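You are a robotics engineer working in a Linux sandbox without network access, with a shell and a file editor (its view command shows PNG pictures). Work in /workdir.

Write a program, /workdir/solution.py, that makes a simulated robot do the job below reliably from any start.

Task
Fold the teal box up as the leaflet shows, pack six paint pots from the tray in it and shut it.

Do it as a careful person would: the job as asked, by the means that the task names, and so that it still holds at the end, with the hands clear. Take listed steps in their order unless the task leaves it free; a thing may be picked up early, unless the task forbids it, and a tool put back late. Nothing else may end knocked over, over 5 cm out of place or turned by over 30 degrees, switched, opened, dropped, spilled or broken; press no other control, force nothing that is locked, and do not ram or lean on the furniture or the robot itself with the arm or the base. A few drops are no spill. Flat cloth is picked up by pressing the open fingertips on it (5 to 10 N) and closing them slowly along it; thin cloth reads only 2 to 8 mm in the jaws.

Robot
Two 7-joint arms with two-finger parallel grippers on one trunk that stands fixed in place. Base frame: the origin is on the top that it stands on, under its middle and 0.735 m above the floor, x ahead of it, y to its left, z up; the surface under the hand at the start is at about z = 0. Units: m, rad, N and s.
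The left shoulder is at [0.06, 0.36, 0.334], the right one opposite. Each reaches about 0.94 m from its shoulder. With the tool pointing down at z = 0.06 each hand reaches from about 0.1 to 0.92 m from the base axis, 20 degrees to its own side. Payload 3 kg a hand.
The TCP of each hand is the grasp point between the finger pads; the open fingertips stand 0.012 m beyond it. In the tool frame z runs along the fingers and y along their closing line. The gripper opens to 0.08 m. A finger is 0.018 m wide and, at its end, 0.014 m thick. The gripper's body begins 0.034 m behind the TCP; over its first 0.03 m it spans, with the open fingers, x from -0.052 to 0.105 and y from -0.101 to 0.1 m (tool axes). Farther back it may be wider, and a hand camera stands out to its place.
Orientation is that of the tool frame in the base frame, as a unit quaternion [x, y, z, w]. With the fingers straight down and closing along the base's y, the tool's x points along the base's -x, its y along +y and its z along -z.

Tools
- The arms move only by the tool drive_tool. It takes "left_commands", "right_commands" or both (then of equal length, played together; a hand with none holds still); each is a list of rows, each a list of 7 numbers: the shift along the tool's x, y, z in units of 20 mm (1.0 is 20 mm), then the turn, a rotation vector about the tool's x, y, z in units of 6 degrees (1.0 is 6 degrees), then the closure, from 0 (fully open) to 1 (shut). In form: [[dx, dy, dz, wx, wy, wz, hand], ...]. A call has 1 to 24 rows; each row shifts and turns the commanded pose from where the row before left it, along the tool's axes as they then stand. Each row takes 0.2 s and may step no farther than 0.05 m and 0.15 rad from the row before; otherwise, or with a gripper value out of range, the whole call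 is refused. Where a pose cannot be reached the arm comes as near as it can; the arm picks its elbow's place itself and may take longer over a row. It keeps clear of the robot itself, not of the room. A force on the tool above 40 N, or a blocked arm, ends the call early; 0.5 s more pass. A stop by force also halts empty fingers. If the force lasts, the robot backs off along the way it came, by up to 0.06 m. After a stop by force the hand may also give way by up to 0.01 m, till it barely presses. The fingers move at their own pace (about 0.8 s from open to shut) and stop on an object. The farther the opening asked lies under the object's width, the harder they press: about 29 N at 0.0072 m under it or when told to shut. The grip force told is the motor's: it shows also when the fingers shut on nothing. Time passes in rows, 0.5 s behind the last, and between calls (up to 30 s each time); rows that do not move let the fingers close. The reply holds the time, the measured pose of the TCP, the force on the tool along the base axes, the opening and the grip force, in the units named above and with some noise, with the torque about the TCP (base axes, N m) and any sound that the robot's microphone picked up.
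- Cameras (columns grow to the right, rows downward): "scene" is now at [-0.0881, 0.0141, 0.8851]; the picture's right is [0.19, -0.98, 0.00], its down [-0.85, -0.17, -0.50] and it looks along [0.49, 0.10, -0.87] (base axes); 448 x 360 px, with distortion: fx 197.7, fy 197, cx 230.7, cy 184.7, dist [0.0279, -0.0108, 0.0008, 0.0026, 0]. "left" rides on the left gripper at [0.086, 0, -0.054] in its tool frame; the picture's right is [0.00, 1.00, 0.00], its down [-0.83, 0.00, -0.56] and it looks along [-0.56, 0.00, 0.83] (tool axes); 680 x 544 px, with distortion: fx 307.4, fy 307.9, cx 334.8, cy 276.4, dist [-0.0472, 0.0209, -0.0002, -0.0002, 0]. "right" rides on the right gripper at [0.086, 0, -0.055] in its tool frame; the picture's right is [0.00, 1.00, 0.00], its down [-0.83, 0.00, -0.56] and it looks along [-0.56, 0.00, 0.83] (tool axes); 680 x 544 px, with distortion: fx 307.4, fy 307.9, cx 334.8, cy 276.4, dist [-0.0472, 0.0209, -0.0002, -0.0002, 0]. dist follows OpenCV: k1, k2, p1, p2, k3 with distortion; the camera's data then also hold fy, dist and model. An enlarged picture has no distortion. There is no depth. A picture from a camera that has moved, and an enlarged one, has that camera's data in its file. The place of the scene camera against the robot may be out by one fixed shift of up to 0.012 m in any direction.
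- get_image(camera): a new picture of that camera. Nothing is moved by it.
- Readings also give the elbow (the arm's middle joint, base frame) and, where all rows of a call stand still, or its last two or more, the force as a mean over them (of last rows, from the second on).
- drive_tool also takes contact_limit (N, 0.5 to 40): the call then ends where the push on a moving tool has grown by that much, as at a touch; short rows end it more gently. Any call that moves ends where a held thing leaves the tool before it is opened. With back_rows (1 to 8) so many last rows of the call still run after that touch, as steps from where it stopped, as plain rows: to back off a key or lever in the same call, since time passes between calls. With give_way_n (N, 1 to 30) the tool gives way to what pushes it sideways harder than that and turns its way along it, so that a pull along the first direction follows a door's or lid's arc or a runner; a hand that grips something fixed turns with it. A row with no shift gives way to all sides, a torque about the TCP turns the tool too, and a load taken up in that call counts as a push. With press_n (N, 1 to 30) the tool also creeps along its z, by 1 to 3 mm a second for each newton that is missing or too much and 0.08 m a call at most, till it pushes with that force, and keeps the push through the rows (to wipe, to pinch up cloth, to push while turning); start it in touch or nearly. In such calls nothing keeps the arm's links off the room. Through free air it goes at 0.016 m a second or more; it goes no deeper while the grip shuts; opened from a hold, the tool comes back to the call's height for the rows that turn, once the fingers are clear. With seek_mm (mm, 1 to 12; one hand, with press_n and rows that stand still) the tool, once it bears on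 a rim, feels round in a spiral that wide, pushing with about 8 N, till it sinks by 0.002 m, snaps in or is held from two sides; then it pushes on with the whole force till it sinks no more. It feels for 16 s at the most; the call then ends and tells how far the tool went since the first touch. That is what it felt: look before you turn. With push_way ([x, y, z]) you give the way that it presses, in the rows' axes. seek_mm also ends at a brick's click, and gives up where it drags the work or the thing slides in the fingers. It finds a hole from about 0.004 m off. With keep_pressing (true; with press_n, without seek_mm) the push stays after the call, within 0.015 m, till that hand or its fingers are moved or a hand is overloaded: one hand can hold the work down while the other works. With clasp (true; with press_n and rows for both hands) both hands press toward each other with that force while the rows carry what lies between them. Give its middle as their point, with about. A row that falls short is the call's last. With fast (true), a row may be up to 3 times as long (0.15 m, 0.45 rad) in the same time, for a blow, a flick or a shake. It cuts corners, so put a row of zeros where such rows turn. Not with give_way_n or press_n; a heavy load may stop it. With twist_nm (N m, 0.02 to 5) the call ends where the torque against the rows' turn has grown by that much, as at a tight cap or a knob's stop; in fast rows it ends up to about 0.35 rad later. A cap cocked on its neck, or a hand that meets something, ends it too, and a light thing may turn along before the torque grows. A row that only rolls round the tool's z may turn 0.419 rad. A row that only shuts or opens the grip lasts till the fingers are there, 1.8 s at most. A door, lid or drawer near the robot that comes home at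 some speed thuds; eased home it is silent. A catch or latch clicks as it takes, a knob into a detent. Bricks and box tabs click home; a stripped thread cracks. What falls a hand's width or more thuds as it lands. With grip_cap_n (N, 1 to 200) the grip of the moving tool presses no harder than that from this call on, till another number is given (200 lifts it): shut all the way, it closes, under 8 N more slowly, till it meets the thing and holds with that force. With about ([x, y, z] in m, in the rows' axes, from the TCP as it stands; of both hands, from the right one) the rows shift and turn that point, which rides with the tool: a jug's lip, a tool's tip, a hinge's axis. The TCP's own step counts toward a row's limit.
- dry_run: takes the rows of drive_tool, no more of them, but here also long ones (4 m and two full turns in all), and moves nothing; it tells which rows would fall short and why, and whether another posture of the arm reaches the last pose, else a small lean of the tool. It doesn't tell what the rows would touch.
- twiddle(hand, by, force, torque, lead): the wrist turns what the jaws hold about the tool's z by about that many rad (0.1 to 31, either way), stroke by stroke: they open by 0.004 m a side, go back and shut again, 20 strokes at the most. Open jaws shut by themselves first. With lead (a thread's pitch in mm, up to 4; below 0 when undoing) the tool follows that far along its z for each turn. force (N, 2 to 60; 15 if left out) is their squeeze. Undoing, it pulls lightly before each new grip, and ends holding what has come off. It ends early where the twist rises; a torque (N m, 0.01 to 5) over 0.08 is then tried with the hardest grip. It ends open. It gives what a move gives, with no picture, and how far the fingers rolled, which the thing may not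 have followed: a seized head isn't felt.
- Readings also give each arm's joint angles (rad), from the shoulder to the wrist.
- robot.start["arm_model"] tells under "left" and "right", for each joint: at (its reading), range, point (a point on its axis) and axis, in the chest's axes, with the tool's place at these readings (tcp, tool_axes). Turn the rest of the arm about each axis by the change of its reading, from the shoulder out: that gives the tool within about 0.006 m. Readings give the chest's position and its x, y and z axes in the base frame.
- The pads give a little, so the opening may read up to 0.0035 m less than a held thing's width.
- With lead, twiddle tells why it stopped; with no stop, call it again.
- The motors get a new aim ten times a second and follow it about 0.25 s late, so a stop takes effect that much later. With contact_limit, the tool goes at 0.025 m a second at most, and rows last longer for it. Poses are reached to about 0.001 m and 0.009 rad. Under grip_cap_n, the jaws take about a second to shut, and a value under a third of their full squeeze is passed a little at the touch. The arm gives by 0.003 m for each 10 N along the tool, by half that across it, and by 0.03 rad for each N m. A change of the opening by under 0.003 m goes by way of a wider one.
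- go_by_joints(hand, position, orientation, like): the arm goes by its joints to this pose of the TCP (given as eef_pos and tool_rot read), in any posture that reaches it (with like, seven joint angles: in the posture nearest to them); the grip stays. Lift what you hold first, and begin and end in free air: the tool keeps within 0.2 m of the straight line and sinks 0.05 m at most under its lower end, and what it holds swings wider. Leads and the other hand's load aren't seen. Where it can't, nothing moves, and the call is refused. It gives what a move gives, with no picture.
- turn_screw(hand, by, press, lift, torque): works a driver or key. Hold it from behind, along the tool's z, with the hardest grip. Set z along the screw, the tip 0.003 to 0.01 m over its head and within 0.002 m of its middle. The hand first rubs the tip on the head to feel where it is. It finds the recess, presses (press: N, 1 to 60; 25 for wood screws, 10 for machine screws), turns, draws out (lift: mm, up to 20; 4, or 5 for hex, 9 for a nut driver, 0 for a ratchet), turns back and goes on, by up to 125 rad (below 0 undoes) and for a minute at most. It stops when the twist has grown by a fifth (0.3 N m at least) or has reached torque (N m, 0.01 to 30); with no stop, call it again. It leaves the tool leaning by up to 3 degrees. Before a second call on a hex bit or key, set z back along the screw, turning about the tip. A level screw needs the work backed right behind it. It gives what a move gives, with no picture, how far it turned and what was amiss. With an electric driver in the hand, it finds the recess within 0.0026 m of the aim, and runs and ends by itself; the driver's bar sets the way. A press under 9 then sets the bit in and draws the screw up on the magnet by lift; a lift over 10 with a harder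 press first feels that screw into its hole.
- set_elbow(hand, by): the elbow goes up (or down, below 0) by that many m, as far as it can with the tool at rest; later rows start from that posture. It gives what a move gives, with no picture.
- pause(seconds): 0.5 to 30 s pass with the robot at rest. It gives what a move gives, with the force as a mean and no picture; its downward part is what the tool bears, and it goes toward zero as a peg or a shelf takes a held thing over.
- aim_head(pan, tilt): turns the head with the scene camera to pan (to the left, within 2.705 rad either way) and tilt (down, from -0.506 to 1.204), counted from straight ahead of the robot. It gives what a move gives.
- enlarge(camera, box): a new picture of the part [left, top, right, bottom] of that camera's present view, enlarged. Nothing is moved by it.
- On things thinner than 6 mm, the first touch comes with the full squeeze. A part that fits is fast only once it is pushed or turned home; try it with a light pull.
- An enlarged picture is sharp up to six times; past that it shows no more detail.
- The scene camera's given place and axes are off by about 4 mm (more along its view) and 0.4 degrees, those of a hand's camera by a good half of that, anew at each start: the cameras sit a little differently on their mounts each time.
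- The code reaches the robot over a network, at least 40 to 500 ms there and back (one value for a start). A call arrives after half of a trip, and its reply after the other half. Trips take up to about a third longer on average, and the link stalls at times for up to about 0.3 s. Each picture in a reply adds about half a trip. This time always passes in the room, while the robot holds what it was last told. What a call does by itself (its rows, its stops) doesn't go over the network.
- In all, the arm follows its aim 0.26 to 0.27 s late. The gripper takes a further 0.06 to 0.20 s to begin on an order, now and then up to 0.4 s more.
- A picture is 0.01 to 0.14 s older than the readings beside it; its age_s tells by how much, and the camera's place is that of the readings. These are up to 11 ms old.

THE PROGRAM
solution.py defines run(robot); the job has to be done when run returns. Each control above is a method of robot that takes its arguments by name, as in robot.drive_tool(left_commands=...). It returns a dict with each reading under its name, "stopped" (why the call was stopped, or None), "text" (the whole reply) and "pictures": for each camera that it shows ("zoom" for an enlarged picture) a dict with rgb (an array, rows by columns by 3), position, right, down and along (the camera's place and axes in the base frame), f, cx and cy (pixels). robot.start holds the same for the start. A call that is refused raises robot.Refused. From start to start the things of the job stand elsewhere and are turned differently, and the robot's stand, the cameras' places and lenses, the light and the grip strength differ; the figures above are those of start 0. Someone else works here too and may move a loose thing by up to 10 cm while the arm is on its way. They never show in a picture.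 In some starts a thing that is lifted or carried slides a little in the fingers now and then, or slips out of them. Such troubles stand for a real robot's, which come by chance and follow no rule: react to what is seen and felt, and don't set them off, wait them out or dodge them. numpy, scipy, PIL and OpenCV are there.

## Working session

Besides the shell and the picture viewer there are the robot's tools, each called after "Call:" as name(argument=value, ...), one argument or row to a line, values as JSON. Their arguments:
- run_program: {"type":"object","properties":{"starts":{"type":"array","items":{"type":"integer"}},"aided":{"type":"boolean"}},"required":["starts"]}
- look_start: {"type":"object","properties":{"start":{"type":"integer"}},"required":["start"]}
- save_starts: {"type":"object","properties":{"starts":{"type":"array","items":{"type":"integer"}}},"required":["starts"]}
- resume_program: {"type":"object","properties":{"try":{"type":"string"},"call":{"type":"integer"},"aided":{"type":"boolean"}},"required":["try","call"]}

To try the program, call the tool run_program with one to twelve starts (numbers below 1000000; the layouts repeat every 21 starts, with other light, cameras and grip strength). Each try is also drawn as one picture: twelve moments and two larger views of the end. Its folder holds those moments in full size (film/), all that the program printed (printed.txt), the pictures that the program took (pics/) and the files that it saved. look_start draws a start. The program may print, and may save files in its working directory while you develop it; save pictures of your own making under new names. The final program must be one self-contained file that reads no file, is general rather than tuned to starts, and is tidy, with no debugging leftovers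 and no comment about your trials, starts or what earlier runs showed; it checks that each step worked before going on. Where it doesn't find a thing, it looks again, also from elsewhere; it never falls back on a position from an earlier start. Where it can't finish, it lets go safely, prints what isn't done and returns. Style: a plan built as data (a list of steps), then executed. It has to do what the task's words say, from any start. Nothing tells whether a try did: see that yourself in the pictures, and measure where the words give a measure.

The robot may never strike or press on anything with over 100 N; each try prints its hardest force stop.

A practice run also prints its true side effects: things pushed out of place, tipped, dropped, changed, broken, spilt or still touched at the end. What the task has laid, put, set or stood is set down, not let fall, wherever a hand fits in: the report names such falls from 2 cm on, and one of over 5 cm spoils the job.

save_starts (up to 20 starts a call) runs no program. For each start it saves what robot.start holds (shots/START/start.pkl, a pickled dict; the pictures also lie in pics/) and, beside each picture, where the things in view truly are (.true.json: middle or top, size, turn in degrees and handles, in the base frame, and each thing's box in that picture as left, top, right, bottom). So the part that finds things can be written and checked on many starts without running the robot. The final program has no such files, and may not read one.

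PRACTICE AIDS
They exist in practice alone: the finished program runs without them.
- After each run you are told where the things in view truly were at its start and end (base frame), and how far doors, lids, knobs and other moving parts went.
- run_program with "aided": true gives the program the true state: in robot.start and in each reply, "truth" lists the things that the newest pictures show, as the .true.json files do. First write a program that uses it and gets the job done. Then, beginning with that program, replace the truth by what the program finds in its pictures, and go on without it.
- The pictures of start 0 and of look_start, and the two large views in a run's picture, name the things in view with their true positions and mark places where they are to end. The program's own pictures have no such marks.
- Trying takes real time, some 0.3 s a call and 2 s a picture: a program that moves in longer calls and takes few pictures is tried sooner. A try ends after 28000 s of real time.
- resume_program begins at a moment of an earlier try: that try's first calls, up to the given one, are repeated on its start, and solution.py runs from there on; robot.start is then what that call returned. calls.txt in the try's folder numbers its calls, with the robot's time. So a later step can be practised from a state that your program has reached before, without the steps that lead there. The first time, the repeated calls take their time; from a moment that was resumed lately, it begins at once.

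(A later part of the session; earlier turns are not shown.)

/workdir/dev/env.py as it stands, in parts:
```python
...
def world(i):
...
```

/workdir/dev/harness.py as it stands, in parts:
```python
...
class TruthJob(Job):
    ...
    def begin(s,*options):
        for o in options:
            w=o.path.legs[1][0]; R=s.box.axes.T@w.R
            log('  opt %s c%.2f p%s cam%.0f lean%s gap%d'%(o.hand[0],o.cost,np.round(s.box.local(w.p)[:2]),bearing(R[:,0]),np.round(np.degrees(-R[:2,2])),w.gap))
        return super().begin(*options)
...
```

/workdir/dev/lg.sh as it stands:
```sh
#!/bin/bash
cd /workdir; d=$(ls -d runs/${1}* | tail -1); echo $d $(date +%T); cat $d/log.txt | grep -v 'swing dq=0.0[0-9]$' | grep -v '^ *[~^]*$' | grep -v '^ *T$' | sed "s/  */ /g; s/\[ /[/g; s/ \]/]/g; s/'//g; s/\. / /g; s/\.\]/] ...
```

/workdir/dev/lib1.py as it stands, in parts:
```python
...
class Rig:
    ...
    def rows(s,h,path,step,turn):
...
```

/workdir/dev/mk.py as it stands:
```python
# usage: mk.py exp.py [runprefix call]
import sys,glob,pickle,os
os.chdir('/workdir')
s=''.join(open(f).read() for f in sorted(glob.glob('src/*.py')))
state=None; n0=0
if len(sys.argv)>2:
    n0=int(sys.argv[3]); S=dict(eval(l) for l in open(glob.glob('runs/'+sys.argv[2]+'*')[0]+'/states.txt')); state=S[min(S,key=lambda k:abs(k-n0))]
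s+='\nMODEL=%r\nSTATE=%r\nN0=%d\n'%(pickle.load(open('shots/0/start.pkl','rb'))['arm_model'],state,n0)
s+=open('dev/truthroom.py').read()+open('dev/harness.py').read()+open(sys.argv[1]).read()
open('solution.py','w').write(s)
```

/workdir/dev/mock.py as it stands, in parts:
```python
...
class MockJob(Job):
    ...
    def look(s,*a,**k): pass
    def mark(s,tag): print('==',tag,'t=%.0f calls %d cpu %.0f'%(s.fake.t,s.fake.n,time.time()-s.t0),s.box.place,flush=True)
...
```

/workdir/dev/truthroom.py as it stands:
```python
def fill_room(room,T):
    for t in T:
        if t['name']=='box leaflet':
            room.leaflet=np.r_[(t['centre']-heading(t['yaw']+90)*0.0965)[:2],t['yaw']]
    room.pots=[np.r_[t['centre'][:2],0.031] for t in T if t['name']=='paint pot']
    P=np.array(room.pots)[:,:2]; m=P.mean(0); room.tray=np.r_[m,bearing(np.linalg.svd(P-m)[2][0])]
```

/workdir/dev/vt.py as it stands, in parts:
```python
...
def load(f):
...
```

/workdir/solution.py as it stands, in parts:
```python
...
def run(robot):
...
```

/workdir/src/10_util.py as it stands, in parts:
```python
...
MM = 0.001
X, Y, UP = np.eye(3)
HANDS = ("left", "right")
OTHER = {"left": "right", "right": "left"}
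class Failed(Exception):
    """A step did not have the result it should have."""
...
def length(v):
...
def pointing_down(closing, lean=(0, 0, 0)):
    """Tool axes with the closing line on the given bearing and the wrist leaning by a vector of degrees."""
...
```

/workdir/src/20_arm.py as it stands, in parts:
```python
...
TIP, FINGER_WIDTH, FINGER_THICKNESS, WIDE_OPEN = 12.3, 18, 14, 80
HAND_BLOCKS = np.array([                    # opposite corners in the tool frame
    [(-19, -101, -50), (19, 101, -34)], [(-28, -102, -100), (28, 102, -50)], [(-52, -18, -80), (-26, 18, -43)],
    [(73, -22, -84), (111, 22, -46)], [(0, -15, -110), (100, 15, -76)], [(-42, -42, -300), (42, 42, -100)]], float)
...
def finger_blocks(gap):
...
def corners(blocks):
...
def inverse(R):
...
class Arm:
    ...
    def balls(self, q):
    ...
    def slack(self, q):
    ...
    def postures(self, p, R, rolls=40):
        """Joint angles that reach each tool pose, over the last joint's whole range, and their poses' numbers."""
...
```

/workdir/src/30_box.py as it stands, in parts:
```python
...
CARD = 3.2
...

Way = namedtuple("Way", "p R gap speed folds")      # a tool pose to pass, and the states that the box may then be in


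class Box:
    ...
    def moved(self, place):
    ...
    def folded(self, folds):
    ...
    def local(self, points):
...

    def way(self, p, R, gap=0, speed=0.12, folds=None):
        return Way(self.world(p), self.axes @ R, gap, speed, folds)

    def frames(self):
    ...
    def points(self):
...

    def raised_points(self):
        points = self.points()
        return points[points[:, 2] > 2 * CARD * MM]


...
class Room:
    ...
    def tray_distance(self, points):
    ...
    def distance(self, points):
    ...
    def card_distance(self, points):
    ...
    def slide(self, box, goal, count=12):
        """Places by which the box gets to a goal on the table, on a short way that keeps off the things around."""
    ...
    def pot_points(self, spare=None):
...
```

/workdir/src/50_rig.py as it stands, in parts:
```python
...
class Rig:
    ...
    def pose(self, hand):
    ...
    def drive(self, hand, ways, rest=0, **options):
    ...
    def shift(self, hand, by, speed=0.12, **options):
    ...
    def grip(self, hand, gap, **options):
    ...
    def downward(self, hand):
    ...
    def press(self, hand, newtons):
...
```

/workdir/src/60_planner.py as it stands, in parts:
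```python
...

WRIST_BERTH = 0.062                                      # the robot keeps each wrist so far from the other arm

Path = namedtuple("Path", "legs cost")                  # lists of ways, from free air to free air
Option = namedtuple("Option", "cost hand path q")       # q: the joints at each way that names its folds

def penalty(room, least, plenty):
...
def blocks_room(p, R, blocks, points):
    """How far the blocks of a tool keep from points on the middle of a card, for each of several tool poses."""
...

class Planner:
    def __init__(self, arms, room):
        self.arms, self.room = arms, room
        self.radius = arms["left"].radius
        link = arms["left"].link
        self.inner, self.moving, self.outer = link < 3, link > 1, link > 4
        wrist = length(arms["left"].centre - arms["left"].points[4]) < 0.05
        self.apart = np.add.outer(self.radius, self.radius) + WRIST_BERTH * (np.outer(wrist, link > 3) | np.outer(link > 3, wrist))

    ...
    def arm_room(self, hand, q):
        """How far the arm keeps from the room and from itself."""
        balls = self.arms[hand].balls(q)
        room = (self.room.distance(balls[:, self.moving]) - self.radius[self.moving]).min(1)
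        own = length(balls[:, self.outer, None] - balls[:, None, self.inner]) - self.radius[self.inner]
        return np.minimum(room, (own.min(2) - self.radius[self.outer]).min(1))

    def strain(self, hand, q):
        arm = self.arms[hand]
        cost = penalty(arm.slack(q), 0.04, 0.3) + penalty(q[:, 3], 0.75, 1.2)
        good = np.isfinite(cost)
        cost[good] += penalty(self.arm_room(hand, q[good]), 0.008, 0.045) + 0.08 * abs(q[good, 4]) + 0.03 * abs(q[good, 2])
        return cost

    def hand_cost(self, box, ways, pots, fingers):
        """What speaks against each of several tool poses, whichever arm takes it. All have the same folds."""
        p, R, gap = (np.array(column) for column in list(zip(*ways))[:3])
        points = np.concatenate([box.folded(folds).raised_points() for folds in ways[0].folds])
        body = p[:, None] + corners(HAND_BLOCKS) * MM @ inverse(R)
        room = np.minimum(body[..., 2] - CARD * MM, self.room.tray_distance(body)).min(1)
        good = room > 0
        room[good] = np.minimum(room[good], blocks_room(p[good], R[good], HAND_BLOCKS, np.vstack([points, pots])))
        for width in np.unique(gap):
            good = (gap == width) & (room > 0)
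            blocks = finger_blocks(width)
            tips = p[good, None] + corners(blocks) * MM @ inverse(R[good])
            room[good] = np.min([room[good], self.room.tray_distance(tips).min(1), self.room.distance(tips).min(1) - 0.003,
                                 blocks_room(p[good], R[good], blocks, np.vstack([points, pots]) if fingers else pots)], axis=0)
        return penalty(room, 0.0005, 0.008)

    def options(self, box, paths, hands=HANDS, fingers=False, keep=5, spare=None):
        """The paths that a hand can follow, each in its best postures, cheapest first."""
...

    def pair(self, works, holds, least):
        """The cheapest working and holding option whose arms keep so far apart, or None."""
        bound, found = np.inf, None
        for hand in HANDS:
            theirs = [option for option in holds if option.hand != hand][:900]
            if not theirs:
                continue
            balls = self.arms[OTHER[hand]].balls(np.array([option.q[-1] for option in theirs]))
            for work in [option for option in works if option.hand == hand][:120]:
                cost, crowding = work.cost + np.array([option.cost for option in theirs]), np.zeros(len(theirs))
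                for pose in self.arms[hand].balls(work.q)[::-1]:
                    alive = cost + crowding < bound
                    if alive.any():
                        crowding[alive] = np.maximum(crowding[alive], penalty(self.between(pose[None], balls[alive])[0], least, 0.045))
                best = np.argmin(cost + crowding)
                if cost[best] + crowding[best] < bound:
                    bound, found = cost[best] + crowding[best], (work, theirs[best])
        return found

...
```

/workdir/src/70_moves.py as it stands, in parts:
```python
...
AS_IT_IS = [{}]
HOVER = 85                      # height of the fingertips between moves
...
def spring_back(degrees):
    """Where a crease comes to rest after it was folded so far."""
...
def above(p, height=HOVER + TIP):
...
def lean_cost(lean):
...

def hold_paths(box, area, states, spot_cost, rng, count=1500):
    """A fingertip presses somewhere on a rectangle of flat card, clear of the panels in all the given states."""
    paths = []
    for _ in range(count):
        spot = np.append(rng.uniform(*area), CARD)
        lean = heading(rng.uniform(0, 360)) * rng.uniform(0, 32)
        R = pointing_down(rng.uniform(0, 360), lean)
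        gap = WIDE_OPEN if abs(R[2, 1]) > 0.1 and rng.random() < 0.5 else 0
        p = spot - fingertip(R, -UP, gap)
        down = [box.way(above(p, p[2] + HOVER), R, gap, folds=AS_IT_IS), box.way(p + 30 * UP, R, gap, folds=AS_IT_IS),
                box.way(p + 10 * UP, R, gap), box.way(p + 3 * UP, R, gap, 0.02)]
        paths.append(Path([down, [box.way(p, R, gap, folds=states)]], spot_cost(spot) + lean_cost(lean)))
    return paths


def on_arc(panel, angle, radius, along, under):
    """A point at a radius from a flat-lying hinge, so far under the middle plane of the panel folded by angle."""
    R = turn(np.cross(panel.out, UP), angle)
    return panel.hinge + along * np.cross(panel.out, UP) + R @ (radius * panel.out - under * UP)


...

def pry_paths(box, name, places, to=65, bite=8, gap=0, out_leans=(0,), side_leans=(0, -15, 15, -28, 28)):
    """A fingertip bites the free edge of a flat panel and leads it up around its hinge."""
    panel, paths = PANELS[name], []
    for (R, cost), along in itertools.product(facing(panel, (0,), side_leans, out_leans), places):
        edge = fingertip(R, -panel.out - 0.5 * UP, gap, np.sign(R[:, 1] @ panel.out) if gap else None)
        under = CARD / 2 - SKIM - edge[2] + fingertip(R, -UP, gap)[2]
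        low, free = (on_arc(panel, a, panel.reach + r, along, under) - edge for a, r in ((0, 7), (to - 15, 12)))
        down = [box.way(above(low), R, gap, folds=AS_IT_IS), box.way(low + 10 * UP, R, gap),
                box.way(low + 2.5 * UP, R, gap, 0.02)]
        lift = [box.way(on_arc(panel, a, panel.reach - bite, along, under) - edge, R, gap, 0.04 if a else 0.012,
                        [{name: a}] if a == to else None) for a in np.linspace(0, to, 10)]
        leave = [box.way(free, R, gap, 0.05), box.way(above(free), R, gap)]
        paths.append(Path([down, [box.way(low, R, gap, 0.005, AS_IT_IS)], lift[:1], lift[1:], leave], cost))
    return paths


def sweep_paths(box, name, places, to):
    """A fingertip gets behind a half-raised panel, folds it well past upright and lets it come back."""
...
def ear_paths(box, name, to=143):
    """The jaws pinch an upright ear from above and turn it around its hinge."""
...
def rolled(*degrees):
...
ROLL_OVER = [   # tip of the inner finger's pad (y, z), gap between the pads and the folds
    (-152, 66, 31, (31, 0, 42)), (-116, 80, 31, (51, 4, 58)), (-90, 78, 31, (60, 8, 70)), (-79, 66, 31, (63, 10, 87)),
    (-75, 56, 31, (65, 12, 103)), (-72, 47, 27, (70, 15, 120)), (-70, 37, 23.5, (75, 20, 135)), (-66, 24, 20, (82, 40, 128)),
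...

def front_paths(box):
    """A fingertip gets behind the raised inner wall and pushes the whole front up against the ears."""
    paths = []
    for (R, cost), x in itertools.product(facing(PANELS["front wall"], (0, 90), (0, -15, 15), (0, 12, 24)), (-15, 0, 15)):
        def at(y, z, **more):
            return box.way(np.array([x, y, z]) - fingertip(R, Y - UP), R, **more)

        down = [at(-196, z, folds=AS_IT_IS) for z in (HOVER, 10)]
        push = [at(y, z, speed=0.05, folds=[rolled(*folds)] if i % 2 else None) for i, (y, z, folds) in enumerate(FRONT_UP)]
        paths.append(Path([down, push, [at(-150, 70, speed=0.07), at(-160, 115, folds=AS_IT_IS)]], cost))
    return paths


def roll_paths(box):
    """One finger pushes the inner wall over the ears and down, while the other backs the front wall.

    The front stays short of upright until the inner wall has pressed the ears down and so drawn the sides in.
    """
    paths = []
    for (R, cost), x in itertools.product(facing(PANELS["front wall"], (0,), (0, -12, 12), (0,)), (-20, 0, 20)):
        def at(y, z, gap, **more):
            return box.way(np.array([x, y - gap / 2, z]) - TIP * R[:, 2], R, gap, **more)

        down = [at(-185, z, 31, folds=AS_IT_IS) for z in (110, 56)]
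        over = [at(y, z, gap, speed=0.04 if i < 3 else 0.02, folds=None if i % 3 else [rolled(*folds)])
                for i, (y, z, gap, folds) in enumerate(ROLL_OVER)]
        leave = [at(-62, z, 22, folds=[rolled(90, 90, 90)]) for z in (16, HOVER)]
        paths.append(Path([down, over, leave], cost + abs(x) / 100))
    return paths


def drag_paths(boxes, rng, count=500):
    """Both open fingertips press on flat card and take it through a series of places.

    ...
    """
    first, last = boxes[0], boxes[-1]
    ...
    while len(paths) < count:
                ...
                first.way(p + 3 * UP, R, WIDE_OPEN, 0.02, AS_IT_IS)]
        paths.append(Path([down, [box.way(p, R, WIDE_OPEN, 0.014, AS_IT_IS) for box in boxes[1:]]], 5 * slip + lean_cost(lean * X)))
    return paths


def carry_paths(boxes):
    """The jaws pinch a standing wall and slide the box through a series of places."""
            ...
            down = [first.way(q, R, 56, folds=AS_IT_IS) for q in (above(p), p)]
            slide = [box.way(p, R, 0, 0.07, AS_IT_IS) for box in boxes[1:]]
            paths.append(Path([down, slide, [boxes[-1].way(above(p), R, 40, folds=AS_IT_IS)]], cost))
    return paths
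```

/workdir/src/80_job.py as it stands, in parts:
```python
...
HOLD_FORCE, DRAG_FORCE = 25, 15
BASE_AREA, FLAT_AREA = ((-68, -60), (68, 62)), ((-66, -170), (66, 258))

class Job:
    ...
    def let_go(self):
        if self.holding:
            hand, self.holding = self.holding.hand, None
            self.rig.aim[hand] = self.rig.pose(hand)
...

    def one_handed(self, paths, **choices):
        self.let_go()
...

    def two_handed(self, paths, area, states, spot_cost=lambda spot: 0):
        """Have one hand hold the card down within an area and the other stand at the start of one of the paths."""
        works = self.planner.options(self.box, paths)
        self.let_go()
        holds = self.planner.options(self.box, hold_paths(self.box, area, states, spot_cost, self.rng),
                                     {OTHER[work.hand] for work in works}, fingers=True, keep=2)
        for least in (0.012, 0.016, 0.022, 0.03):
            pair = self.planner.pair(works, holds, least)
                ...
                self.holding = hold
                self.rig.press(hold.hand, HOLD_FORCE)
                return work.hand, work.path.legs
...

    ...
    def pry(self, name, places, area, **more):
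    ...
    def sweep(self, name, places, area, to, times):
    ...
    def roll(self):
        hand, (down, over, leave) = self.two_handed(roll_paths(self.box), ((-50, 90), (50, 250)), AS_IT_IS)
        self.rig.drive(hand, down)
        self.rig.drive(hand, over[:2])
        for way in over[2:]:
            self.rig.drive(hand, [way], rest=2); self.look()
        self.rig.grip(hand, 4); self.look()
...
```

```bash
cd /workdir && python3 - <<'E'
p='src/70_moves.py'; s=open(p).read()
a=s.index('    (-152, 66, 31'); b=s.index('def front_paths')
s=s[:a]+'''    (-152, 66, 36, (31, 0, 42)), (-114, 80, 36, (51, 4, 58)), (-72, 80, 36, (75, 8, 66)), (-54, 70, 36, (88, 9, 72)),
    (-48, 59, 36, (91, 11, 78)), (-46, 44, 36, (91, 13, 106)), (-48, 33, 33, (91, 16, 116)), (-53, 24, 27, (91, 25, 120)),
    (-59, 17, 21, (91, 45, 115)), (-63, 16, 17, (91, 60, 110)), (-66, 16, 13, (90, 80, 97))]


'''+s[b:]
s=s.replace('at(-185, z, 31,','at(-185, z, 36,')
s=s.replace('''backs the front wall.

    The front stays short of upright until the inner wall has pressed the ears down and so drawn the sides in.
    """''','''backs the front wall."""''')
s=s.replace('''def on_arc(''','''def brace_paths(box):
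    """The two fingertips come down on the two back ears and close, which draws both sides upright."""
    paths = []
    y = 73.2 + 45 * np.cos(np.radians(np.mean([box.folds[side + " back ear"] for side in HANDS])))
    for half, lean in itertools.product((0, 180), (0, 8, 15, 22, 30)):
        R = pointing_down(half, lean * Y)

        def at(z, gap, **more):
            return box.way(np.array([0, y, z]) - TIP * R[:, 2], R, gap, **more)

        down = [at(HOVER, 80, folds=AS_IT_IS), at(63, 80)] + [at(z, gap, speed=0.012) for z, gap in np.linspace((55, 80), (44, 48), 9)]
        paths.append(Path([down, [at(44, 48, folds=AS_IT_IS)]], lean_cost(2 * lean * Y)))
    return paths


def on_arc(''')
open(p,'w').write(s)
p='src/80_job.py'; s=open(p).read()
s=s.replace('''    def two_handed(self, paths, area, states, spot_cost=lambda spot: 0):
        """Have one hand hold the card down within an area and the other stand at the start of one of the paths."""
        works = self.planner.options(self.box, paths)
        self.let_go()
        holds = self.planner.options(self.box, hold_paths(self.box, area, states, spot_cost, self.rng),
                                     {OTHER[work.hand] for work in works}, fingers=True, keep=2)
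''','''    def two_handed(self, paths, area, states, spot_cost=lambda spot: 0, force=HOLD_FORCE):
        """Have one hand hold the card down within an area and the other stand at the start of one of the paths."""
        works = self.planner.options(self.box, paths)
        self.let_go()
        holds = self.planner.options(self.box, hold_paths(self.box, area, states, spot_cost, self.rng) if area else brace_paths(self.box),
                                     {OTHER[work.hand] for work in works}, fingers=bool(area), keep=2 if area else 20)
''').replace("self.rig.press(hold.hand, HOLD_FORCE)","self.rig.press(hold.hand, force)")
s=s.replace("roll_paths(self.box), ((-50, 90), (50, 250)), AS_IT_IS)\n","roll_paths(self.box), None, AS_IT_IS, force=12); self.look()\n")
s=s.replace('''        for way in over[2:]:
            self.rig.drive(hand, [way], rest=2); self.look()''','''        for ways in (over[2:5], over[5:7], over[7:9], over[9:]):
            self.rig.drive(hand, ways, rest=2); self.look()''')
open(p,'w').write(s)
E
cat > dev/x.py <<'E'
def main(j):
    j.roll(); j.let_go(); j.mark('rolled')
    j.pry('right lid wing',(-15,0,15),((-60,150),(20,250))); j.let_go(); j.mark('pried')
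    j.sweep('right lid wing',(-15,0,15),((-65,142),(0,255)),165,1); j.let_go(); j.mark('swept')
E
python3 dev/mock.py dev/x.py 11 031 215 2>&1 | tail -7 && python3 dev/mk.py dev/x.py 031 215
```

```text
 l c1.65 p[-0. 90.] cam90 lean[ 0. 21.] gap48  r c0.19 p[  -0. -170.] cam0 lean[-0. -0.] gap36 
== rolled t=41 calls 20 cpu 1 [ 0.355  0.202 -2.   ]
 r c0.39 p[-31. 158.] cam-81 lean[-13. -21.] gap0  l c0.59 p[143. 230.] cam-90 lean[-0. 27.] gap0 
== pried t=70 calls 35 cpu 2 [ 0.355  0.202 -2.   ]
 r c0.32 p[ 46. 140.] cam-111 lean[-17. -15.] gap80  l c0.51 p[131. 229.] cam43 lean[ 0. 21.] gap0 
== swept t=93 calls 45 cpu 6 [ 0.355  0.202 -2.   ]
```

Call:
resume_program(
  try="031_start11",
  call=215,
  aided=true,
)

```text
start 11: the program ran to its end; ended at 433 s after 14 calls; force stops 0; side effects: none; picture: runs/035_start11/film.png
truly, at the start (base frame, m): teal box middle [0.196, 0.149, 0.002], turned -61.0 degrees; paint pot middle [0.165, -0.119, 0.018], turned -57.0 degrees; teal box inside top [0.197, 0.15, 0.003], turned -61.0 degrees; paint pot middle [0.257, -0.151, 0.018], turned -55.0 degrees; paint pot middle [0.101, -0.149, 0.018], turned -85.0 degrees; paint pot middle [0.13, -0.21, 0.018], turned -71.0 degrees; paint pot middle [0.193, -0.181, 0.018], turned -83.0 degrees; paint pot middle [0.228, -0.09, 0.018], turned -69.0 degrees; folded blue t-shirt middle [0.326, -0.467, 0.031], turned -89.0 degrees; folded green t-shirt middle [0.328, -0.463, 0.01], turned -91.0 degrees; box leaflet middle [0.641, 0.166, 0.133], turned -101.0 degrees; teal box right lid wing middle [0.421, 0.161, 0.002], turned to 0.0 degrees (shut 90.0, open 0.0); teal box right back ear middle [0.338, 0.103, 0.002], turned to 0.0 degrees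 (shut 90.0, open 0.0)
truly, at the end (base frame, m): teal box middle [0.355, 0.202, 0.002], turned -2.0 degrees; paint pot middle [0.165, -0.119, 0.018], turned -57.0 degrees; teal box inside top [0.355, 0.204, 0.003], turned -2.0 degrees; paint pot middle [0.257, -0.151, 0.018], turned -55.0 degrees; paint pot middle [0.101, -0.149, 0.018], turned -85.0 degrees; paint pot middle [0.13, -0.21, 0.018], turned -71.0 degrees; paint pot middle [0.193, -0.181, 0.018], turned -83.0 degrees; paint pot middle [0.228, -0.09, 0.018], turned -69.0 degrees; teal box inner wall middle [0.349, 0.068, 0.055], turned to 42.2 degrees (shut 90.0, open 0.0); teal box left back ear middle [0.293, 0.285, 0.034], turned to 74.7 degrees (shut 90.0, open 0.0); teal box wall top middle [0.35, 0.078, 0.029], turned to 1.4 degrees (shut 90.0, open 0.0); teal box back wall middle [0.359, 0.304, 0.002], turned to 0.0 degrees (shut 90.0, open 0.0); teal box front wall middle [0.351, 0.103, 0.014], turned to 29.8 degrees (shut 90.0, open 0.0); teal box lid middle [0.363, 0.401, 0.002], turned to -0.0 degrees (shut 90.0, open 0.0); teal box right front ear middle [0.415, 0.119, 0.034], turned to 75.3 degrees (shut 90.0, open 0.0); teal box left front ear middle [0.288, 0.124, 0.034], turned to 75.1 degrees (shut 90.0, open 0.0)
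truly, parts that move: teal box right lid wing turns from 90 (shut) to 0 (open) degrees: 0 at the start, 0 to 0 on the way, 0 at the end; teal box right back ear turns from 90 (shut) to 0 (open) degrees: 0 at the start, 0 to 0 on the way, 0 at the end; teal box left back ear turns from 90 (shut) to 0 (open) degrees: 74.7 at the start, 74.7 to 74.7 on the way, 74.7 at the end; teal box inner wall turns from 90 (shut) to 0 (open) degrees: 42.2 at the start, 42.2 to 42.2 on the way, 42.2 at the end; teal box back wall turns from 90 (shut) to 0 (open) degrees: 0 at the start, 0 to 0 on the way, 0 at the end; teal box wall top turns from 90 (shut) to 0 (open) degrees: 1.4 at the start, 1.4 to 1.4 on the way, 1.4 at the end; teal box left side turns from 90 (shut) to 0 (open) degrees: 73.6 at the start, 73.6 to 73.6 on the way, 73.6 at the end; teal box front wall turns from 90 (shut) to 0 (open) degrees: 29.8 at the start, 29.8 to 29.8 on the way, 29.8 at the end
```

```bash
cd /workdir && dev/lg.sh
```

```text
runs/035_start11 18:58:21
 opt l c1.65 p[-0 90] cam90 lean[0 21] gap48
 opt r c0.19 p[-0 -170] cam0 lean[-0 -0] gap36
218 REFUSED go_by_joints it found no way there; nothing moved
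222 REFUSED go_by_joints it found no way there; nothing moved
223 REFUSED go_by_joints it found no way there; nothing moved
 opt l c2.53 p[0 91] cam90 lean[-0 29] gap48
 opt r c0.19 p[-0 -170] cam180 lean[-0 -0] gap36
224 REFUSED go_by_joints it found no way there; nothing moved
228 REFUSED go_by_joints it found no way there; nothing moved
229 REFUSED go_by_joints it found no way there; nothing moved
 File "solution.py", line 1100, in main
 j.roll(); j.let_go(); j.mark(rolled)
 File "solution.py", line 1008, in roll
 hand, (down, over, leave) = self.two_handed(roll_paths(self.box), None, AS_IT_IS, force=12); self.look()
 File "solution.py", line 923, in two_handed
 raise Failed("no room for both hands")
<run_path>.Failed: no room for both hands
```

```bash
cd /workdir && python3 dev/t7.py 035; python3 - <<'E'
exec(open('/workdir/dev/env.py').read())
f=open(glob.glob('runs/035*')[0]+'/rec.pkl','rb')
try:
  while 1:
    n,name,kw,r=pickle.load(f)
    if name=='go_by_joints': print(n,kw['hand'][0],np.round(kw['position'],2),np.round(kw['like'],2),'REF' if isinstance(r,str) else '')
except EOFError: pass
pl,b=world(11); print(pl.arms['left'].low,pl.arms['left'].high)
E
```

```text
218 l [-1.8  1.3  1.5  2.8 -1.   1.3  1. ] [-1.8  0.9  1.3  2.9 -1.3  0.6 -0.9] [0.36 0.29 0.1 ] 84 83 146 room 72
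222 l [-1.8  1.2  1.5  2.7 -0.9  1.3  0.9] [-1.8  0.9  1.3  2.9 -1.3  0.6 -0.9] [0.36 0.29 0.1 ] 122 117 154 room 80
223 l [-1.8  1.2  1.5  2.7 -0.9  1.3  0.9] [-1.8  0.9  1.5  2.9 -1.2  0.6 -0.7] [0.36 0.25 0.12] 122 108 112 room 80
224 l [-1.8  1.2  1.5  2.7 -0.9  1.3  0.9] [-1.9  1.1  1.3  2.9 -1.2  0.6 -1. ] [0.36 0.29 0.1 ] 122 119 165 room 80
228 l [-1.8  1.   1.7  2.8 -1.1  1.2  0.4] [-1.9  1.1  1.3  2.9 -1.2  0.6 -1. ] [0.36 0.29 0.1 ] 120 120 166 room 99
229 l [-1.8  1.   1.7  2.8 -1.1  1.2  0.4] [-1.7  1.   1.4  2.9 -1.2  0.6 -0.7] [0.36 0.22 0.13] 120 89 89 room 99
217 l [0.31 0.29 0.12] [-1.8   1.27  1.51  2.82 -0.99  1.29  1.01] 
218 l [0.36 0.29 0.1 ] [-1.83  0.94  1.35  2.91 -1.25  0.62 -0.86] REF
219 r [0.35 0.03 0.14] [0.37 0.14 0.54 2.55 0.17 0.3  0.77] 
220 r [ 0.35 -0.    0.12] [ 1.17  0.15 -0.27  2.53  0.09  0.47 -2.27] 
221 l [0.34 0.31 0.13] [-1.78  1.31  1.53  2.71 -0.97  1.38  0.96] 
222 l [0.36 0.29 0.1 ] [-1.83  0.94  1.35  2.91 -1.25  0.62 -0.86] REF
223 l [0.36 0.25 0.12] [-1.77  0.94  1.46  2.92 -1.2   0.62 -0.74] REF
224 l [0.36 0.29 0.1 ] [-1.89  1.06  1.27  2.9  -1.2   0.63 -1.  ] REF
225 r [ 0.41 -0.06  0.13] [ 0.53  0.13  0.18  2.52 -0.05  0.5   0.78] 
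226 r [ 0.35 -0.    0.12] [ 0.64  0.15  0.24  2.53 -0.08  0.47  0.99] 
227 l [0.34 0.32 0.13] [-1.8   1.07  1.66  2.82 -1.11  1.26  0.38] 
228 l [0.36 0.29 0.1 ] [-1.89  1.06  1.27  2.9  -1.2   0.63 -1.  ] REF
229 l [0.36 0.22 0.13] [-1.69  1.04  1.41  2.9  -1.19  0.58 -0.72] REF
[-2.862 -1.728 -2.862  0.105 -2.862 -0.576 -3.648] [2.862 1.728 2.862 3.037 2.862 3.124 2.077]
```

```bash
cd /workdir && cat > dev/t8.py <<'E'
exec(open('/workdir/dev/env.py').read())
pl,b=world(11); rows=[]
for fn in sorted(glob.glob('runs/*/rec.pkl')):
  f=open(fn,'rb')
  try:
    while 1:
      n,name,kw,r=pickle.load(f)
      if name=='go_by_joints':
        h=kw['hand']; q=np.array(kw['like']); A=pl.arms[h]; w=A.balls(q[None])[0][20]-A.points[0]
        rows.append((-q[3],fn[5:8],n,h[0],'REF' if isinstance(r,str) else 'ok q4=%.2f'%r[h+'_joint angles'][3],np.round(q,2),'w %.3f %.3f'%(length(w[:2]),length(w))))
  except EOFError: pass
for r in sorted(rows,key=lambda r:r[0])[:14]: print(*r[1:])
E
python3 dev/t8.py | sed 's/  */ /g'
```

```text
035 223 l REF [-1.77 0.94 1.46 2.92 -1.2 0.62 -0.74] w 0.245 0.249
035 218 l REF [-1.83 0.94 1.35 2.91 -1.25 0.62 -0.86] w 0.245 0.254
035 222 l REF [-1.83 0.94 1.35 2.91 -1.25 0.62 -0.86] w 0.245 0.254
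027 32 r ok q4=2.90 [ 0.51 -0.17 0.21 2.9 -0.2 1.03 0.12] w 0.257 0.257
035 224 l REF [-1.89 1.06 1.27 2.9 -1.2 0.63 -1. ] w 0.243 0.257
035 228 l REF [-1.89 1.06 1.27 2.9 -1.2 0.63 -1. ] w 0.243 0.257
035 229 l REF [-1.69 1.04 1.41 2.9 -1.19 0.58 -0.72] w 0.252 0.257
026 95 l ok q4=2.84 [-0.22 -0.29 0.45 2.84 -0.12 0.72 -0.8 ] w 0.273 0.277
026 31 l ok q4=2.83 [-1.47 1.07 1.46 2.83 -1.07 1.02 -1.85] w 0.279 0.281
035 227 l ok q4=2.83 [-1.8 1.07 1.66 2.82 -1.11 1.26 0.38] w 0.282 0.282
035 217 l ok q4=2.81 [-1.8 1.27 1.51 2.82 -0.99 1.29 1.01] w 0.283 0.284
033 218 l ok q4=2.83 [-1.82 0.23 1. 2.81 -2.45 -0.25 1.13] w 0.280 0.285
031 182 l ok q4=2.81 [ 1.67 -0.68 -1.52 2.8 -1.23 0.92 -1.56] w 0.288 0.288
031 217 l ok q4=2.81 [-1.27 -0.01 1.11 2.8 -0.12 0.45 -0.29] w 0.287 0.288
```

```bash
cd /workdir && cp -r src /tmp/src_old && python3 - <<'E'
import re
p='src/30_box.py'; s=open(p).read()
s=s.replace('''Way = namedtuple("Way", "p R gap speed folds")      # a tool pose to pass, and the states that the box may then be in
''','''# A tool pose to pass. If it names the states that the box may then be in, the planner checks it.
Way = namedtuple("Way", "p R gap speed folds", defaults=(0, 0.12, None))
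''')
s=s.replace('''    def way(self, p, R, gap=0, speed=0.12, folds=None):
        return Way(self.world(p), self.axes @ R, gap, speed, folds)
''','''    def placed(self, ways):
        return [way._replace(p=self.world(way.p), R=self.axes @ way.R) for way in ways]
''')
open(p,'w').write(s)

p='src/70_moves.py'; s=open(p).read()
s=s.replace("[box.way(p, R, WIDE_OPEN, 0.014, AS_IT_IS) for box in boxes[1:]]], 5 * slip + lean_cost(lean * X))","taken_along(boxes, Way(p, R, WIDE_OPEN, 0.014, AS_IT_IS))], 5 * slip + lean_cost(lean * X), False)")
s=s.replace("slide = [box.way(p, R, 0, 0.07, AS_IT_IS) for box in boxes[1:]]","slide = taken_along(boxes, Way(p, R, 0, 0.07, AS_IT_IS))")
s=s.replace("[boxes[-1].way(above(p), R, 40, folds=AS_IT_IS)]","taken_along(boxes, Way(above(p), R, 40, folds=AS_IT_IS))[-1:]")
s=re.sub(r'\b(box|first)\.way\(','Way(',s)
s=s.replace("def drag_paths(",'''def taken_along(boxes, way):
    """A tool pose that goes along with the box to each of its later places, in the frame of the first."""
    return [way._replace(p=boxes[0].local(box.world(way.p)), R=boxes[0].axes.T @ box.axes @ way.R) for box in boxes[1:]]


def drag_paths(''')
s=s.replace("spot_cost(spot) + lean_cost(lean)))","lean_cost(lean), False))").replace("def hold_paths(box, area, states, spot_cost, rng, count=1500)","def hold_paths(area, states, rng, count=1500)")
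s=s.replace("def pry_paths(box, name,","def pry_paths(name,").replace("def front_paths(box)","def front_paths()").replace("def roll_paths(box)","def roll_paths()")
s=s.replace("leave = [Way(free, R, gap, 0.05), Way(above(free), R, gap)]","leave = [Way(free, R, gap, 0.05), Way(above(free), R, gap, folds=AS_IT_IS)]")
open(p,'w').write(s)

p='src/60_planner.py'; s=open(p).read()
s=s.replace('''Path = namedtuple("Path", "legs cost")                  # lists of ways, from free air to free air
''','''# Lists of ways in the box's frame, from free air to free air, and whether the fingers may touch raised card on them.
Path = namedtuple("Path", "legs cost touches", defaults=(True,))
''')
s=s.replace('''        cost = penalty(arm.slack(q), 0.04, 0.3) + penalty(q[:, 3], 0.75, 1.2)
        good = np.isfinite(cost)
        cost[good] += penalty(self.arm_room(hand, q[good]), 0.008, 0.045) + 0.08 * abs(q[good, 4]) + 0.03 * abs(q[good, 2])
''','''        cost = penalty(arm.slack(q), 0.04, 0.3) + penalty(q[:, 3], 0.75, 1.2) + 0.08 * abs(q[:, 4]) + 0.03 * abs(q[:, 2])
        good = np.isfinite(cost)
        cost[good] += penalty(self.arm_room(hand, q[good]), 0.008, 0.045)
''')
s=s.replace('''        return np.minimum(room, (own.min(2) - self.radius[self.outer]).min(1))
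''','''        wrist = length((balls[:, self.wrist] - self.arms[hand].points[0])[:, :2]) - WRIST_FROM_BASE
        return np.min([room, (own.min(2) - self.radius[self.outer]).min(1), wrist], axis=0)
''')
s=s.replace('''        self.apart = np.add''','''        self.wrist = np.argmax(wrist)
        self.apart = np.add''')
s=s.replace('''WRIST_BERTH = 0.062                                      # the robot keeps each wrist so far from the other arm''','''WRIST_BERTH, WRIST_FROM_BASE = 0.062, 0.25      # the robot keeps a wrist so far from the other arm and from its own base''')
a=s.index('    def hand_cost('); b=s.index('    def pair(')
s=s[:a]+'''    def hand_cost(self, box, ways, pots, touches):
        """What speaks against each of several tool poses, whichever arm takes it. All have the same folds."""
        p, R, gap = (np.array(column) for column in list(zip(*ways))[:3])
        p, R = box.world(p), box.axes @ R
        points = np.concatenate([box.folded(folds).raised_points() for folds in ways[0].folds] + [pots])
        body = p[:, None] + corners(HAND_BLOCKS) * MM @ inverse(R)
        room = np.minimum(body[..., 2] - CARD * MM, self.room.tray_distance(body)).min(1)
        good = room > 0
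        room[good] = np.minimum(room[good], blocks_room(p[good], R[good], HAND_BLOCKS, points))
        for width in np.unique(gap):
            good = (gap == width) & (room > 0)
            blocks = finger_blocks(width)
            tips = p[good, None] + corners(blocks) * MM @ inverse(R[good])
            room[good] = np.min([room[good], self.room.tray_distance(tips).min(1), self.room.distance(tips).min(1) - 0.003,
                                 blocks_room(p[good], R[good], blocks, pots if touches else points)], axis=0)
        return penalty(room, 0.0005, 0.008)

    def options(self, box, paths, hands=HANDS, spare=None):
        """The paths that a hand can follow, each in its best postures, cheapest first."""
        keys = [[way for leg in path.legs for way in leg if way.folds] for path in paths]
        pots, keep = self.room.pot_points(spare), max(2, 300 // len(paths))
        base = np.zeros(len(paths))
        for ways in zip(*keys):
            alive = np.flatnonzero(np.isfinite(base))
            if len(alive):
                base[alive] = np.maximum(base[alive], self.hand_cost(box, [ways[i] for i in alive], pots, paths[0].touches))
        base += [path.cost for path in paths]
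        alive = np.flatnonzero(np.isfinite(base))
        P, R = (np.array([[way[k] for way in ways] for ways in keys]) for k in (0, 1))
        P, R, found = box.world(P), box.axes @ R, []
        for hand in hands:
            q, index = self.arms[hand].postures(P[alive, 0], R[alive, 0])
            index, cost = alive[index], self.strain(hand, q)
            order = np.lexsort((cost, index))
            rank = np.arange(len(order)) - np.searchsorted(index[order], index[order])
            order = order[(rank < keep) & np.isfinite(cost[order])]
            Q, index, cost = [q[order]], index[order], cost[order]
            for t in range(1, P.shape[1]):
                Q.append(self.arms[hand].follow(np.where(np.isfinite(cost)[:, None], Q[-1], np.nan), P[index, t], R[index, t]))
                cost = np.maximum(cost, self.strain(hand, Q[-1]))
            found += [Option(c + base[i], hand, paths[i], q) for c, i, q in zip(cost, index, np.stack(Q, 1)) if c < np.inf]
        return sorted(found, key=lambda option: option.cost)

    def choices(self, box, works, holds=()):
        """Ways to do a move, best first: its cost, the holding hand's option if there is one, the working hand's."""
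        works = self.options(box, works)
        if holds and works:
            holds = self.options(box, holds, {OTHER[work.hand] for work in works})
            for least in (0.012, 0.016, 0.022, 0.03):
                cost, hold, work = self.pair(works, holds, least)
                if cost < np.inf:
                    yield cost, hold, work
                    works, holds = unlike(works, work), unlike(holds, hold)
        else:
            for _ in range(6):
                if works:
                    yield works[0].cost, works[0]
                    works = unlike(works, works[0])

'''+s[b:]
s=s.replace('''keep so far apart, or None."""
        bound, found = np.inf, None''','''keep so far apart."""
        bound, found = np.inf, (None, None)''').replace("(work, theirs[best])\n        return found","(theirs[best], work)\n        return bound, *found")
s=s.replace('''class Planner:''','''def unlike(options, tried):
    return [option for option in options if option.hand != tried.hand or length(option.q[0] - tried.q[0]) > 0.3]


class Planner:''')
open(p,'w').write(s)

p='src/80_job.py'; s=open(p).read()
a=s.index('    def one_handed(')
s=s[:a]+'''    def better_place(self, works, holds):
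        """The nearby place for the box at which a move is easiest."""
        boxes = [self.box.moved(place) for place in self.rng.uniform(*WORKBENCH, (1500, 3))]
        boxes = sorted((box for box in boxes if self.room.card_distance(box.points()[::3]).min() > 0.015), key=self.box.gone)
        few = [[paths[i] for i in self.rng.permutation(len(paths))[:count]] for paths, count in ((works, 40), (holds, 200))]
        costs = [next(self.planner.choices(box, *few), [np.inf])[0] + 4 * self.box.gone(box) for box in boxes[:160:4]]
        if min(costs, default=np.inf) == np.inf:
            raise Failed("out of the arms' reach")
        return boxes[4 * np.argmin(costs)].place

    def ready(self, works, holds=(), force=HOLD_FORCE, places=3):
        """Have one hand hold the card and the other stand at the start of a path, with the box moved if need be."""
        self.let_go()
        for attempt in range(places):
            if attempt:
                self.move_box(self.better_place(works, holds))
            for _, *options in self.planner.choices(self.box, works, holds):
                if self.begin(*options):
                    if holds:
                        self.holding = options[0].hand
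                        self.follow(self.holding, options[0].path.legs[0], rest=1)
                        self.rig.press(self.holding, force)
                    return options[-1].hand, options[-1].path.legs
        raise Failed("out of the arms' reach")

    def follow(self, hand, ways, **options):
        self.rig.drive(hand, self.box.placed(ways), **options)

    # ------------------------------------------------------------ steps

    def move_box(self, goal):
        (self.carry if carry_paths([self.box] * 2) else self.drag)(goal)

    def drag(self, goal):
        for _ in range(8):
            if self.box.gone(self.box.moved(goal)) < 0.015:
                return
            boxes = [self.box.moved(place) for place in self.room.slide(self.box, goal)]
            gone = np.cumsum([a.gone(b) for a, b in zip(boxes, boxes[1:])])
            boxes = boxes[:1 + np.searchsorted(gone, 1.1 * gone[-1] / np.ceil(gone[-1] / 0.17))]
            hand, (down, along) = self.ready(drag_paths(boxes, self.rng), places=1)
            self.follow(hand, down, rest=1)
            self.rig.press(hand, DRAG_FORCE)
            self.follow(hand, along, press_n=DRAG_FORCE, push_way=self.rig.downward(hand))
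            self.rig.shift(hand, HOVER * MM * UP)
            self.box = boxes[-1]
            self.look()

    def carry(self, goal):
        boxes = [self.box.moved(place) for place in self.room.slide(self.box, goal)]
        hand, (down, slide, leave) = self.ready(carry_paths(boxes), places=1)
        self.follow(hand, down)
        self.rig.grip(hand, 0)
        self.follow(hand, slide, rest=1)
        self.rig.grip(hand, leave[0].gap)
        self.follow(hand, leave)
        self.box = boxes[-1]
        self.look()

    def skim(self, hand, ways):
        """Go down to just over the table, and correct the height by what the arm reads."""
        self.follow(hand, ways, rest=1)
        for _ in range(3):
            miss = ways[-1].p[2] * MM - self.rig.pose(hand)[0][2]
            if abs(miss) < 0.3 * MM:
                break
            self.rig.shift(hand, 0.8 * miss * UP, rest=1)

    def pry(self, name, places, area):
        hand, (down, low, bite, lift, leave) = self.ready(pry_paths(name, places), hold_paths(area, [{name: 35}, {name: 65}], self.rng))
        self.follow(hand, down, rest=1)
        self.skim(hand, low)
        self.follow(hand, bite, rest=2)
        self.follow(hand, lift + leave)
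        self.box.folds[name] = spring_back(60)
        self.look()

    def sweep(self, name, places, area, to):
        states = [{name: a} for a in np.linspace(self.box.folds[name], to, 6)]
        hand, (down, fold, back, leave) = self.ready(sweep_paths(self.box, name, places, to), hold_paths(area, states, self.rng))
        self.follow(hand, down + fold, rest=2); self.look()
        self.follow(hand, back + leave)
        self.box.folds[name] = spring_back(to)
        self.look()

    def ear(self, name):
        states = [{name: a} for a in range(0, 151, 30)]
        hand, (down, fold, back, leave) = self.ready(ear_paths(self.box, name), hold_paths(FLAT_AREA, states, self.rng))
        self.follow(hand, down)
        self.rig.grip(hand, 0)
        self.follow(hand, fold + back)
        self.rig.grip(hand, leave[0].gap)
        self.follow(hand, leave)
        self.box.folds[name] = spring_back(143)
        self.look()

    def front(self):
        hand, (down, push, leave) = self.ready(front_paths(), hold_paths(((-50, 0), (50, 55)), [rolled(70, 12, 80)], self.rng))
        self.follow(hand, down + push + leave)
        self.box.folds.update(rolled(33, 0, 42))
        self.look()

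    def roll(self):
        hand, (down, over, leave) = self.ready(roll_paths(), brace_paths(self.box), 12); self.look()
        self.follow(hand, down + over[:2])
        for ways in (over[2:5], over[5:7], over[7:9], over[9:]):
            self.follow(hand, ways, rest=2); self.look()
        self.rig.grip(hand, 4); self.look()
        self.rig.grip(hand, leave[0].gap)
        self.follow(hand, leave)
        self.box.folds.update(rolled(90, 90, 90))
        self.look()
'''
s=s.replace("hand, self.holding = self.holding.hand, None","hand, self.holding = self.holding, None")
s=s.replace("BASE_AREA, FLAT_AREA","WORKBENCH = (0.18, -0.05, -130), (0.46, 0.34, 40)        # the range of places at which the box is worked on\nBASE_AREA, FLAT_AREA")
open(p,'w').write(s)
p='src/30_box.py'; s=open(p).read()
s=s.replace('''    def raised_points(''','''    def gone(self, other):
        """How far the farthest corner of the blank has to go to lie as the other does."""
        ends = [(x, y, 0) for x in (-84, 84) for y in (-182, 312)]
        return length(self.world(ends) - other.world(ends)).max()

    def raised_points(''')
open(p,'w').write(s)
for p in ('dev/harness.py','dev/mock.py'):
    s=open(p).read(); s=s.replace('R=s.box.axes.T@w.R','R=w.R').replace('np.round(s.box.local(w.p)[:2])','np.round(w.p[:2])'); open(p,'w').write(s)
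E
python3 dev/mock.py dev/x.py 11 031 215 2>&1 | tail -9 && python3 dev/mk.py dev/x.py 031 215
```

```text
== rolled t=40 calls 18 cpu 0 [ 0.355  0.202 -2.   ]
 r c0.39 p[-31. 158.] cam-81 lean[-13. -21.] gap0  l c0.59 p[142. 230.] cam-90 lean[-0. 27.] gap0 
== pried t=66 calls 30 cpu 2 [ 0.355  0.202 -2.   ]
Traceback (most recent call last):
  File "/workdir/dev/mock.py", line 50, in <module>
    main(j)
    ~~~~^^^
  File "<string>", line 4, in main
TypeError: Job.sweep() takes 5 positional arguments but 6 were given
```

```bash
cd /workdir && sed -i 's/165,1)/165)/' dev/x.py && cat > dev/go.sh <<'E'
#!/bin/bash
# go.sh START [run call]: mock, then build; a failed mock leaves a program that does nothing
cd /workdir; set -o pipefail
if python3 dev/mock.py dev/x.py "$@" 2>&1 | tail -${T:-8}; then python3 dev/mk.py dev/x.py $2 $3; else echo 'def run(robot): pass' > solution.py; fi; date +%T
E
chmod +x dev/go.sh; dev/go.sh 11 031 215
```

```text
 l c1.74 p[ 0. 90.] cam90 lean[-0. 21.] gap48  r c0.19 p[   0. -170.] cam0 lean[-0. -0.] gap36 
== rolled t=40 calls 18 cpu 0 [ 0.355  0.202 -2.   ]
 r c0.39 p[-31. 158.] cam-81 lean[-13. -21.] gap0  l c0.59 p[142. 230.] cam-90 lean[-0. 27.] gap0 
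== pried t=66 calls 30 cpu 2 [ 0.355  0.202 -2.   ]
 r c0.32 p[ 46. 140.] cam-111 lean[-17. -15.] gap80  l c0.52 p[132. 229.] cam43 lean[-0. 21.] gap0 
== swept t=89 calls 40 cpu 5 [ 0.355  0.202 -2.   ]
19:07:39
```

Call:
resume_program(
  try="031_start11",
  call=215,
  aided=true,
)

```text
start 11: the program ran to its end; ended at 454 s after 24 calls; force stops 0; side effects: none; picture: runs/036_start11/film.png
truly, at the start (base frame, m): teal box middle [0.196, 0.149, 0.002], turned -61.0 degrees; paint pot middle [0.165, -0.119, 0.018], turned -57.0 degrees; teal box inside top [0.197, 0.15, 0.003], turned -61.0 degrees; paint pot middle [0.257, -0.151, 0.018], turned -55.0 degrees; paint pot middle [0.101, -0.149, 0.018], turned -85.0 degrees; paint pot middle [0.13, -0.21, 0.018], turned -71.0 degrees; paint pot middle [0.193, -0.181, 0.018], turned -83.0 degrees; paint pot middle [0.228, -0.09, 0.018], turned -69.0 degrees; folded blue t-shirt middle [0.326, -0.467, 0.031], turned -89.0 degrees; folded green t-shirt middle [0.328, -0.463, 0.01], turned -91.0 degrees; box leaflet middle [0.641, 0.166, 0.133], turned -101.0 degrees; teal box right lid wing middle [0.421, 0.161, 0.002], turned to 0.0 degrees (shut 90.0, open 0.0); teal box right back ear middle [0.338, 0.103, 0.002], turned to 0.0 degrees (shut 90.0, open 0.0)
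truly, at the end (base frame, m): teal box middle [0.354, 0.206, 0.002], turned -2.0 degrees; paint pot middle [0.165, -0.119, 0.018], turned -57.0 degrees; teal box inside top [0.354, 0.208, 0.003], turned -2.0 degrees; paint pot middle [0.257, -0.151, 0.018], turned -55.0 degrees; paint pot middle [0.101, -0.149, 0.018], turned -85.0 degrees; paint pot middle [0.13, -0.21, 0.018], turned -71.0 degrees; paint pot middle [0.193, -0.181, 0.018], turned -83.0 degrees; paint pot middle [0.228, -0.09, 0.018], turned -69.0 degrees; teal box inner wall middle [0.35, 0.118, 0.06], turned to 73.6 degrees (shut 90.0, open 0.0); teal box wall top middle [0.349, 0.097, 0.045], turned to 26.8 degrees (shut 90.0, open 0.0); teal box front wall middle [0.35, 0.114, 0.022], turned to 51.1 degrees (shut 90.0, open 0.0); teal box right front ear middle [0.411, 0.125, 0.032], turned to 78.9 degrees (shut 90.0, open 0.0); teal box left front ear middle [0.289, 0.129, 0.033], turned to 77.5 degrees (shut 90.0, open 0.0); teal box right back ear middle [0.419, 0.286, 0.032], turned to 71.1 degrees (shut 90.0, open 0.0); teal box left back ear middle [0.294, 0.293, 0.032], turned to 68.5 degrees (shut 90.0, open 0.0); teal box back wall middle [0.358, 0.308, 0.002], turned to -0.0 degrees (shut 90.0, open 0.0)
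truly, parts that move: teal box right lid wing turns from 90 (shut) to 0 (open) degrees: 0 at the start, 0 to 0 on the way, 0 at the end; teal box right back ear turns from 90 (shut) to 0 (open) degrees: 0 at the start, 0 to 78.3 on the way, 71.1 at the end; teal box left back ear turns from 90 (shut) to 0 (open) degrees: 74.7 at the start, 65.4 to 78.3 on the way, 68.5 at the end; teal box inner wall turns from 90 (shut) to 0 (open) degrees: 42.2 at the start, 42.1 to 132.8 on the way, 73.6 at the end; teal box back wall turns from 90 (shut) to 0 (open) degrees: 0 at the start, 0 to 14.1 on the way, -0 at the end; teal box wall top turns from 90 (shut) to 0 (open) degrees: 1.4 at the start, 1.4 to 57.5 on the way, 26.8 at the end; teal box left side turns from 90 (shut) to 0 (open) degrees: 73.6 at the start, 73.6 to 87.3 on the way, 87.3 at the end; teal box front wall turns from 90 (shut) to 0 (open) degrees: 29.8 at the start, 18.5 to 90.6 on the way, 51.1 at the end
```

```bash
cd /workdir && dev/lg.sh
```

```text
runs/036_start11 19:09:43
 opt l c1.74 p[0 90] cam90 lean[-0 21] gap48
 opt r c0.19 p[0 -170] cam0 lean[-0 -0] gap36
221 t428 r [-0.4 -203.2 122.2] F [-0.1 -0.1 0.1] M o35.9 h0
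222 t431 l [0.3 89.2 58.4] F [0.9 1.6 8.8] M o47.1 h0
223 t432 l [0.4 89.8 57.6] F [0.2 1.9 10.5] M o47.3 h0
 T @[0.355 0.202 -2] tilt1 RBE=75 LBE=75 IW=42 RS=87 LS=87
225 t436 r [0.2 -131.6 91.4] F [1.4 -2.2 0.9] M o36.0 h11
226 t441 r [0.2 -65.5 71.8] F [0.7 -0.2 3.1] M o35.9 h12
 T @[0.354 0.202 -2] IW=84 WT=10 FW=88 RBE=73 LBE=73 RFE=90 LFE=90
228 t443 r [-0.4 -64.4 45.9] F [0.8 -0.1 3] M o33.3 h11
 T @[0.354 0.202 -2] IW=125
230 t446 r [0.9 -68.3 31.4] F [-2.2 -0.2 10.8] M o21.3 h11
 T @[0.354 0.201 -2] IW=132 FW=90 WT=26
232 t447 r [0.6 -71.5 29.7] F [-0.1 1.9 5.7] M o14.2 h11
 T @[0.354 0.2 -2] IW=127 WT=43 RBE=72 LBE=72
234 t449 r [0.7 -73 28.5] F [-0.5 -3.5 5.9] M o8.8 h11
 T @[0.354 0.2 -2] IW=122 WT=58
236 t450 r [0.2 -70.8 27.6] F [0.2 -0 1.9] M o21.7 h12
237 t452 r [0.5 -73.5 96] F [-0.8 -1.8 0.1] M o22.2 h6
 T @[0.353 0.184 -2] tilt14 WT=30 IW=90 FW=85 BW=14 RBE=66 LBE=65
239 t454 l [2.2 106.9 133.5] F [-0.2 0.2 -0.6] M o48.2 h1
== rolled call 239 real 74 cpu 1
= self.ready(pry_paths(name, places), hold_paths(area, [{name: 35}, {name: 65}], self.rng))
 File "solution.py", line 949, in ready
 self.move_box(self.better_place(works, holds))
 File "solution.py", line 941, in better_place
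 raise Failed("out of the arms reach")
<run_path>.Failed: out of the arms reach
```

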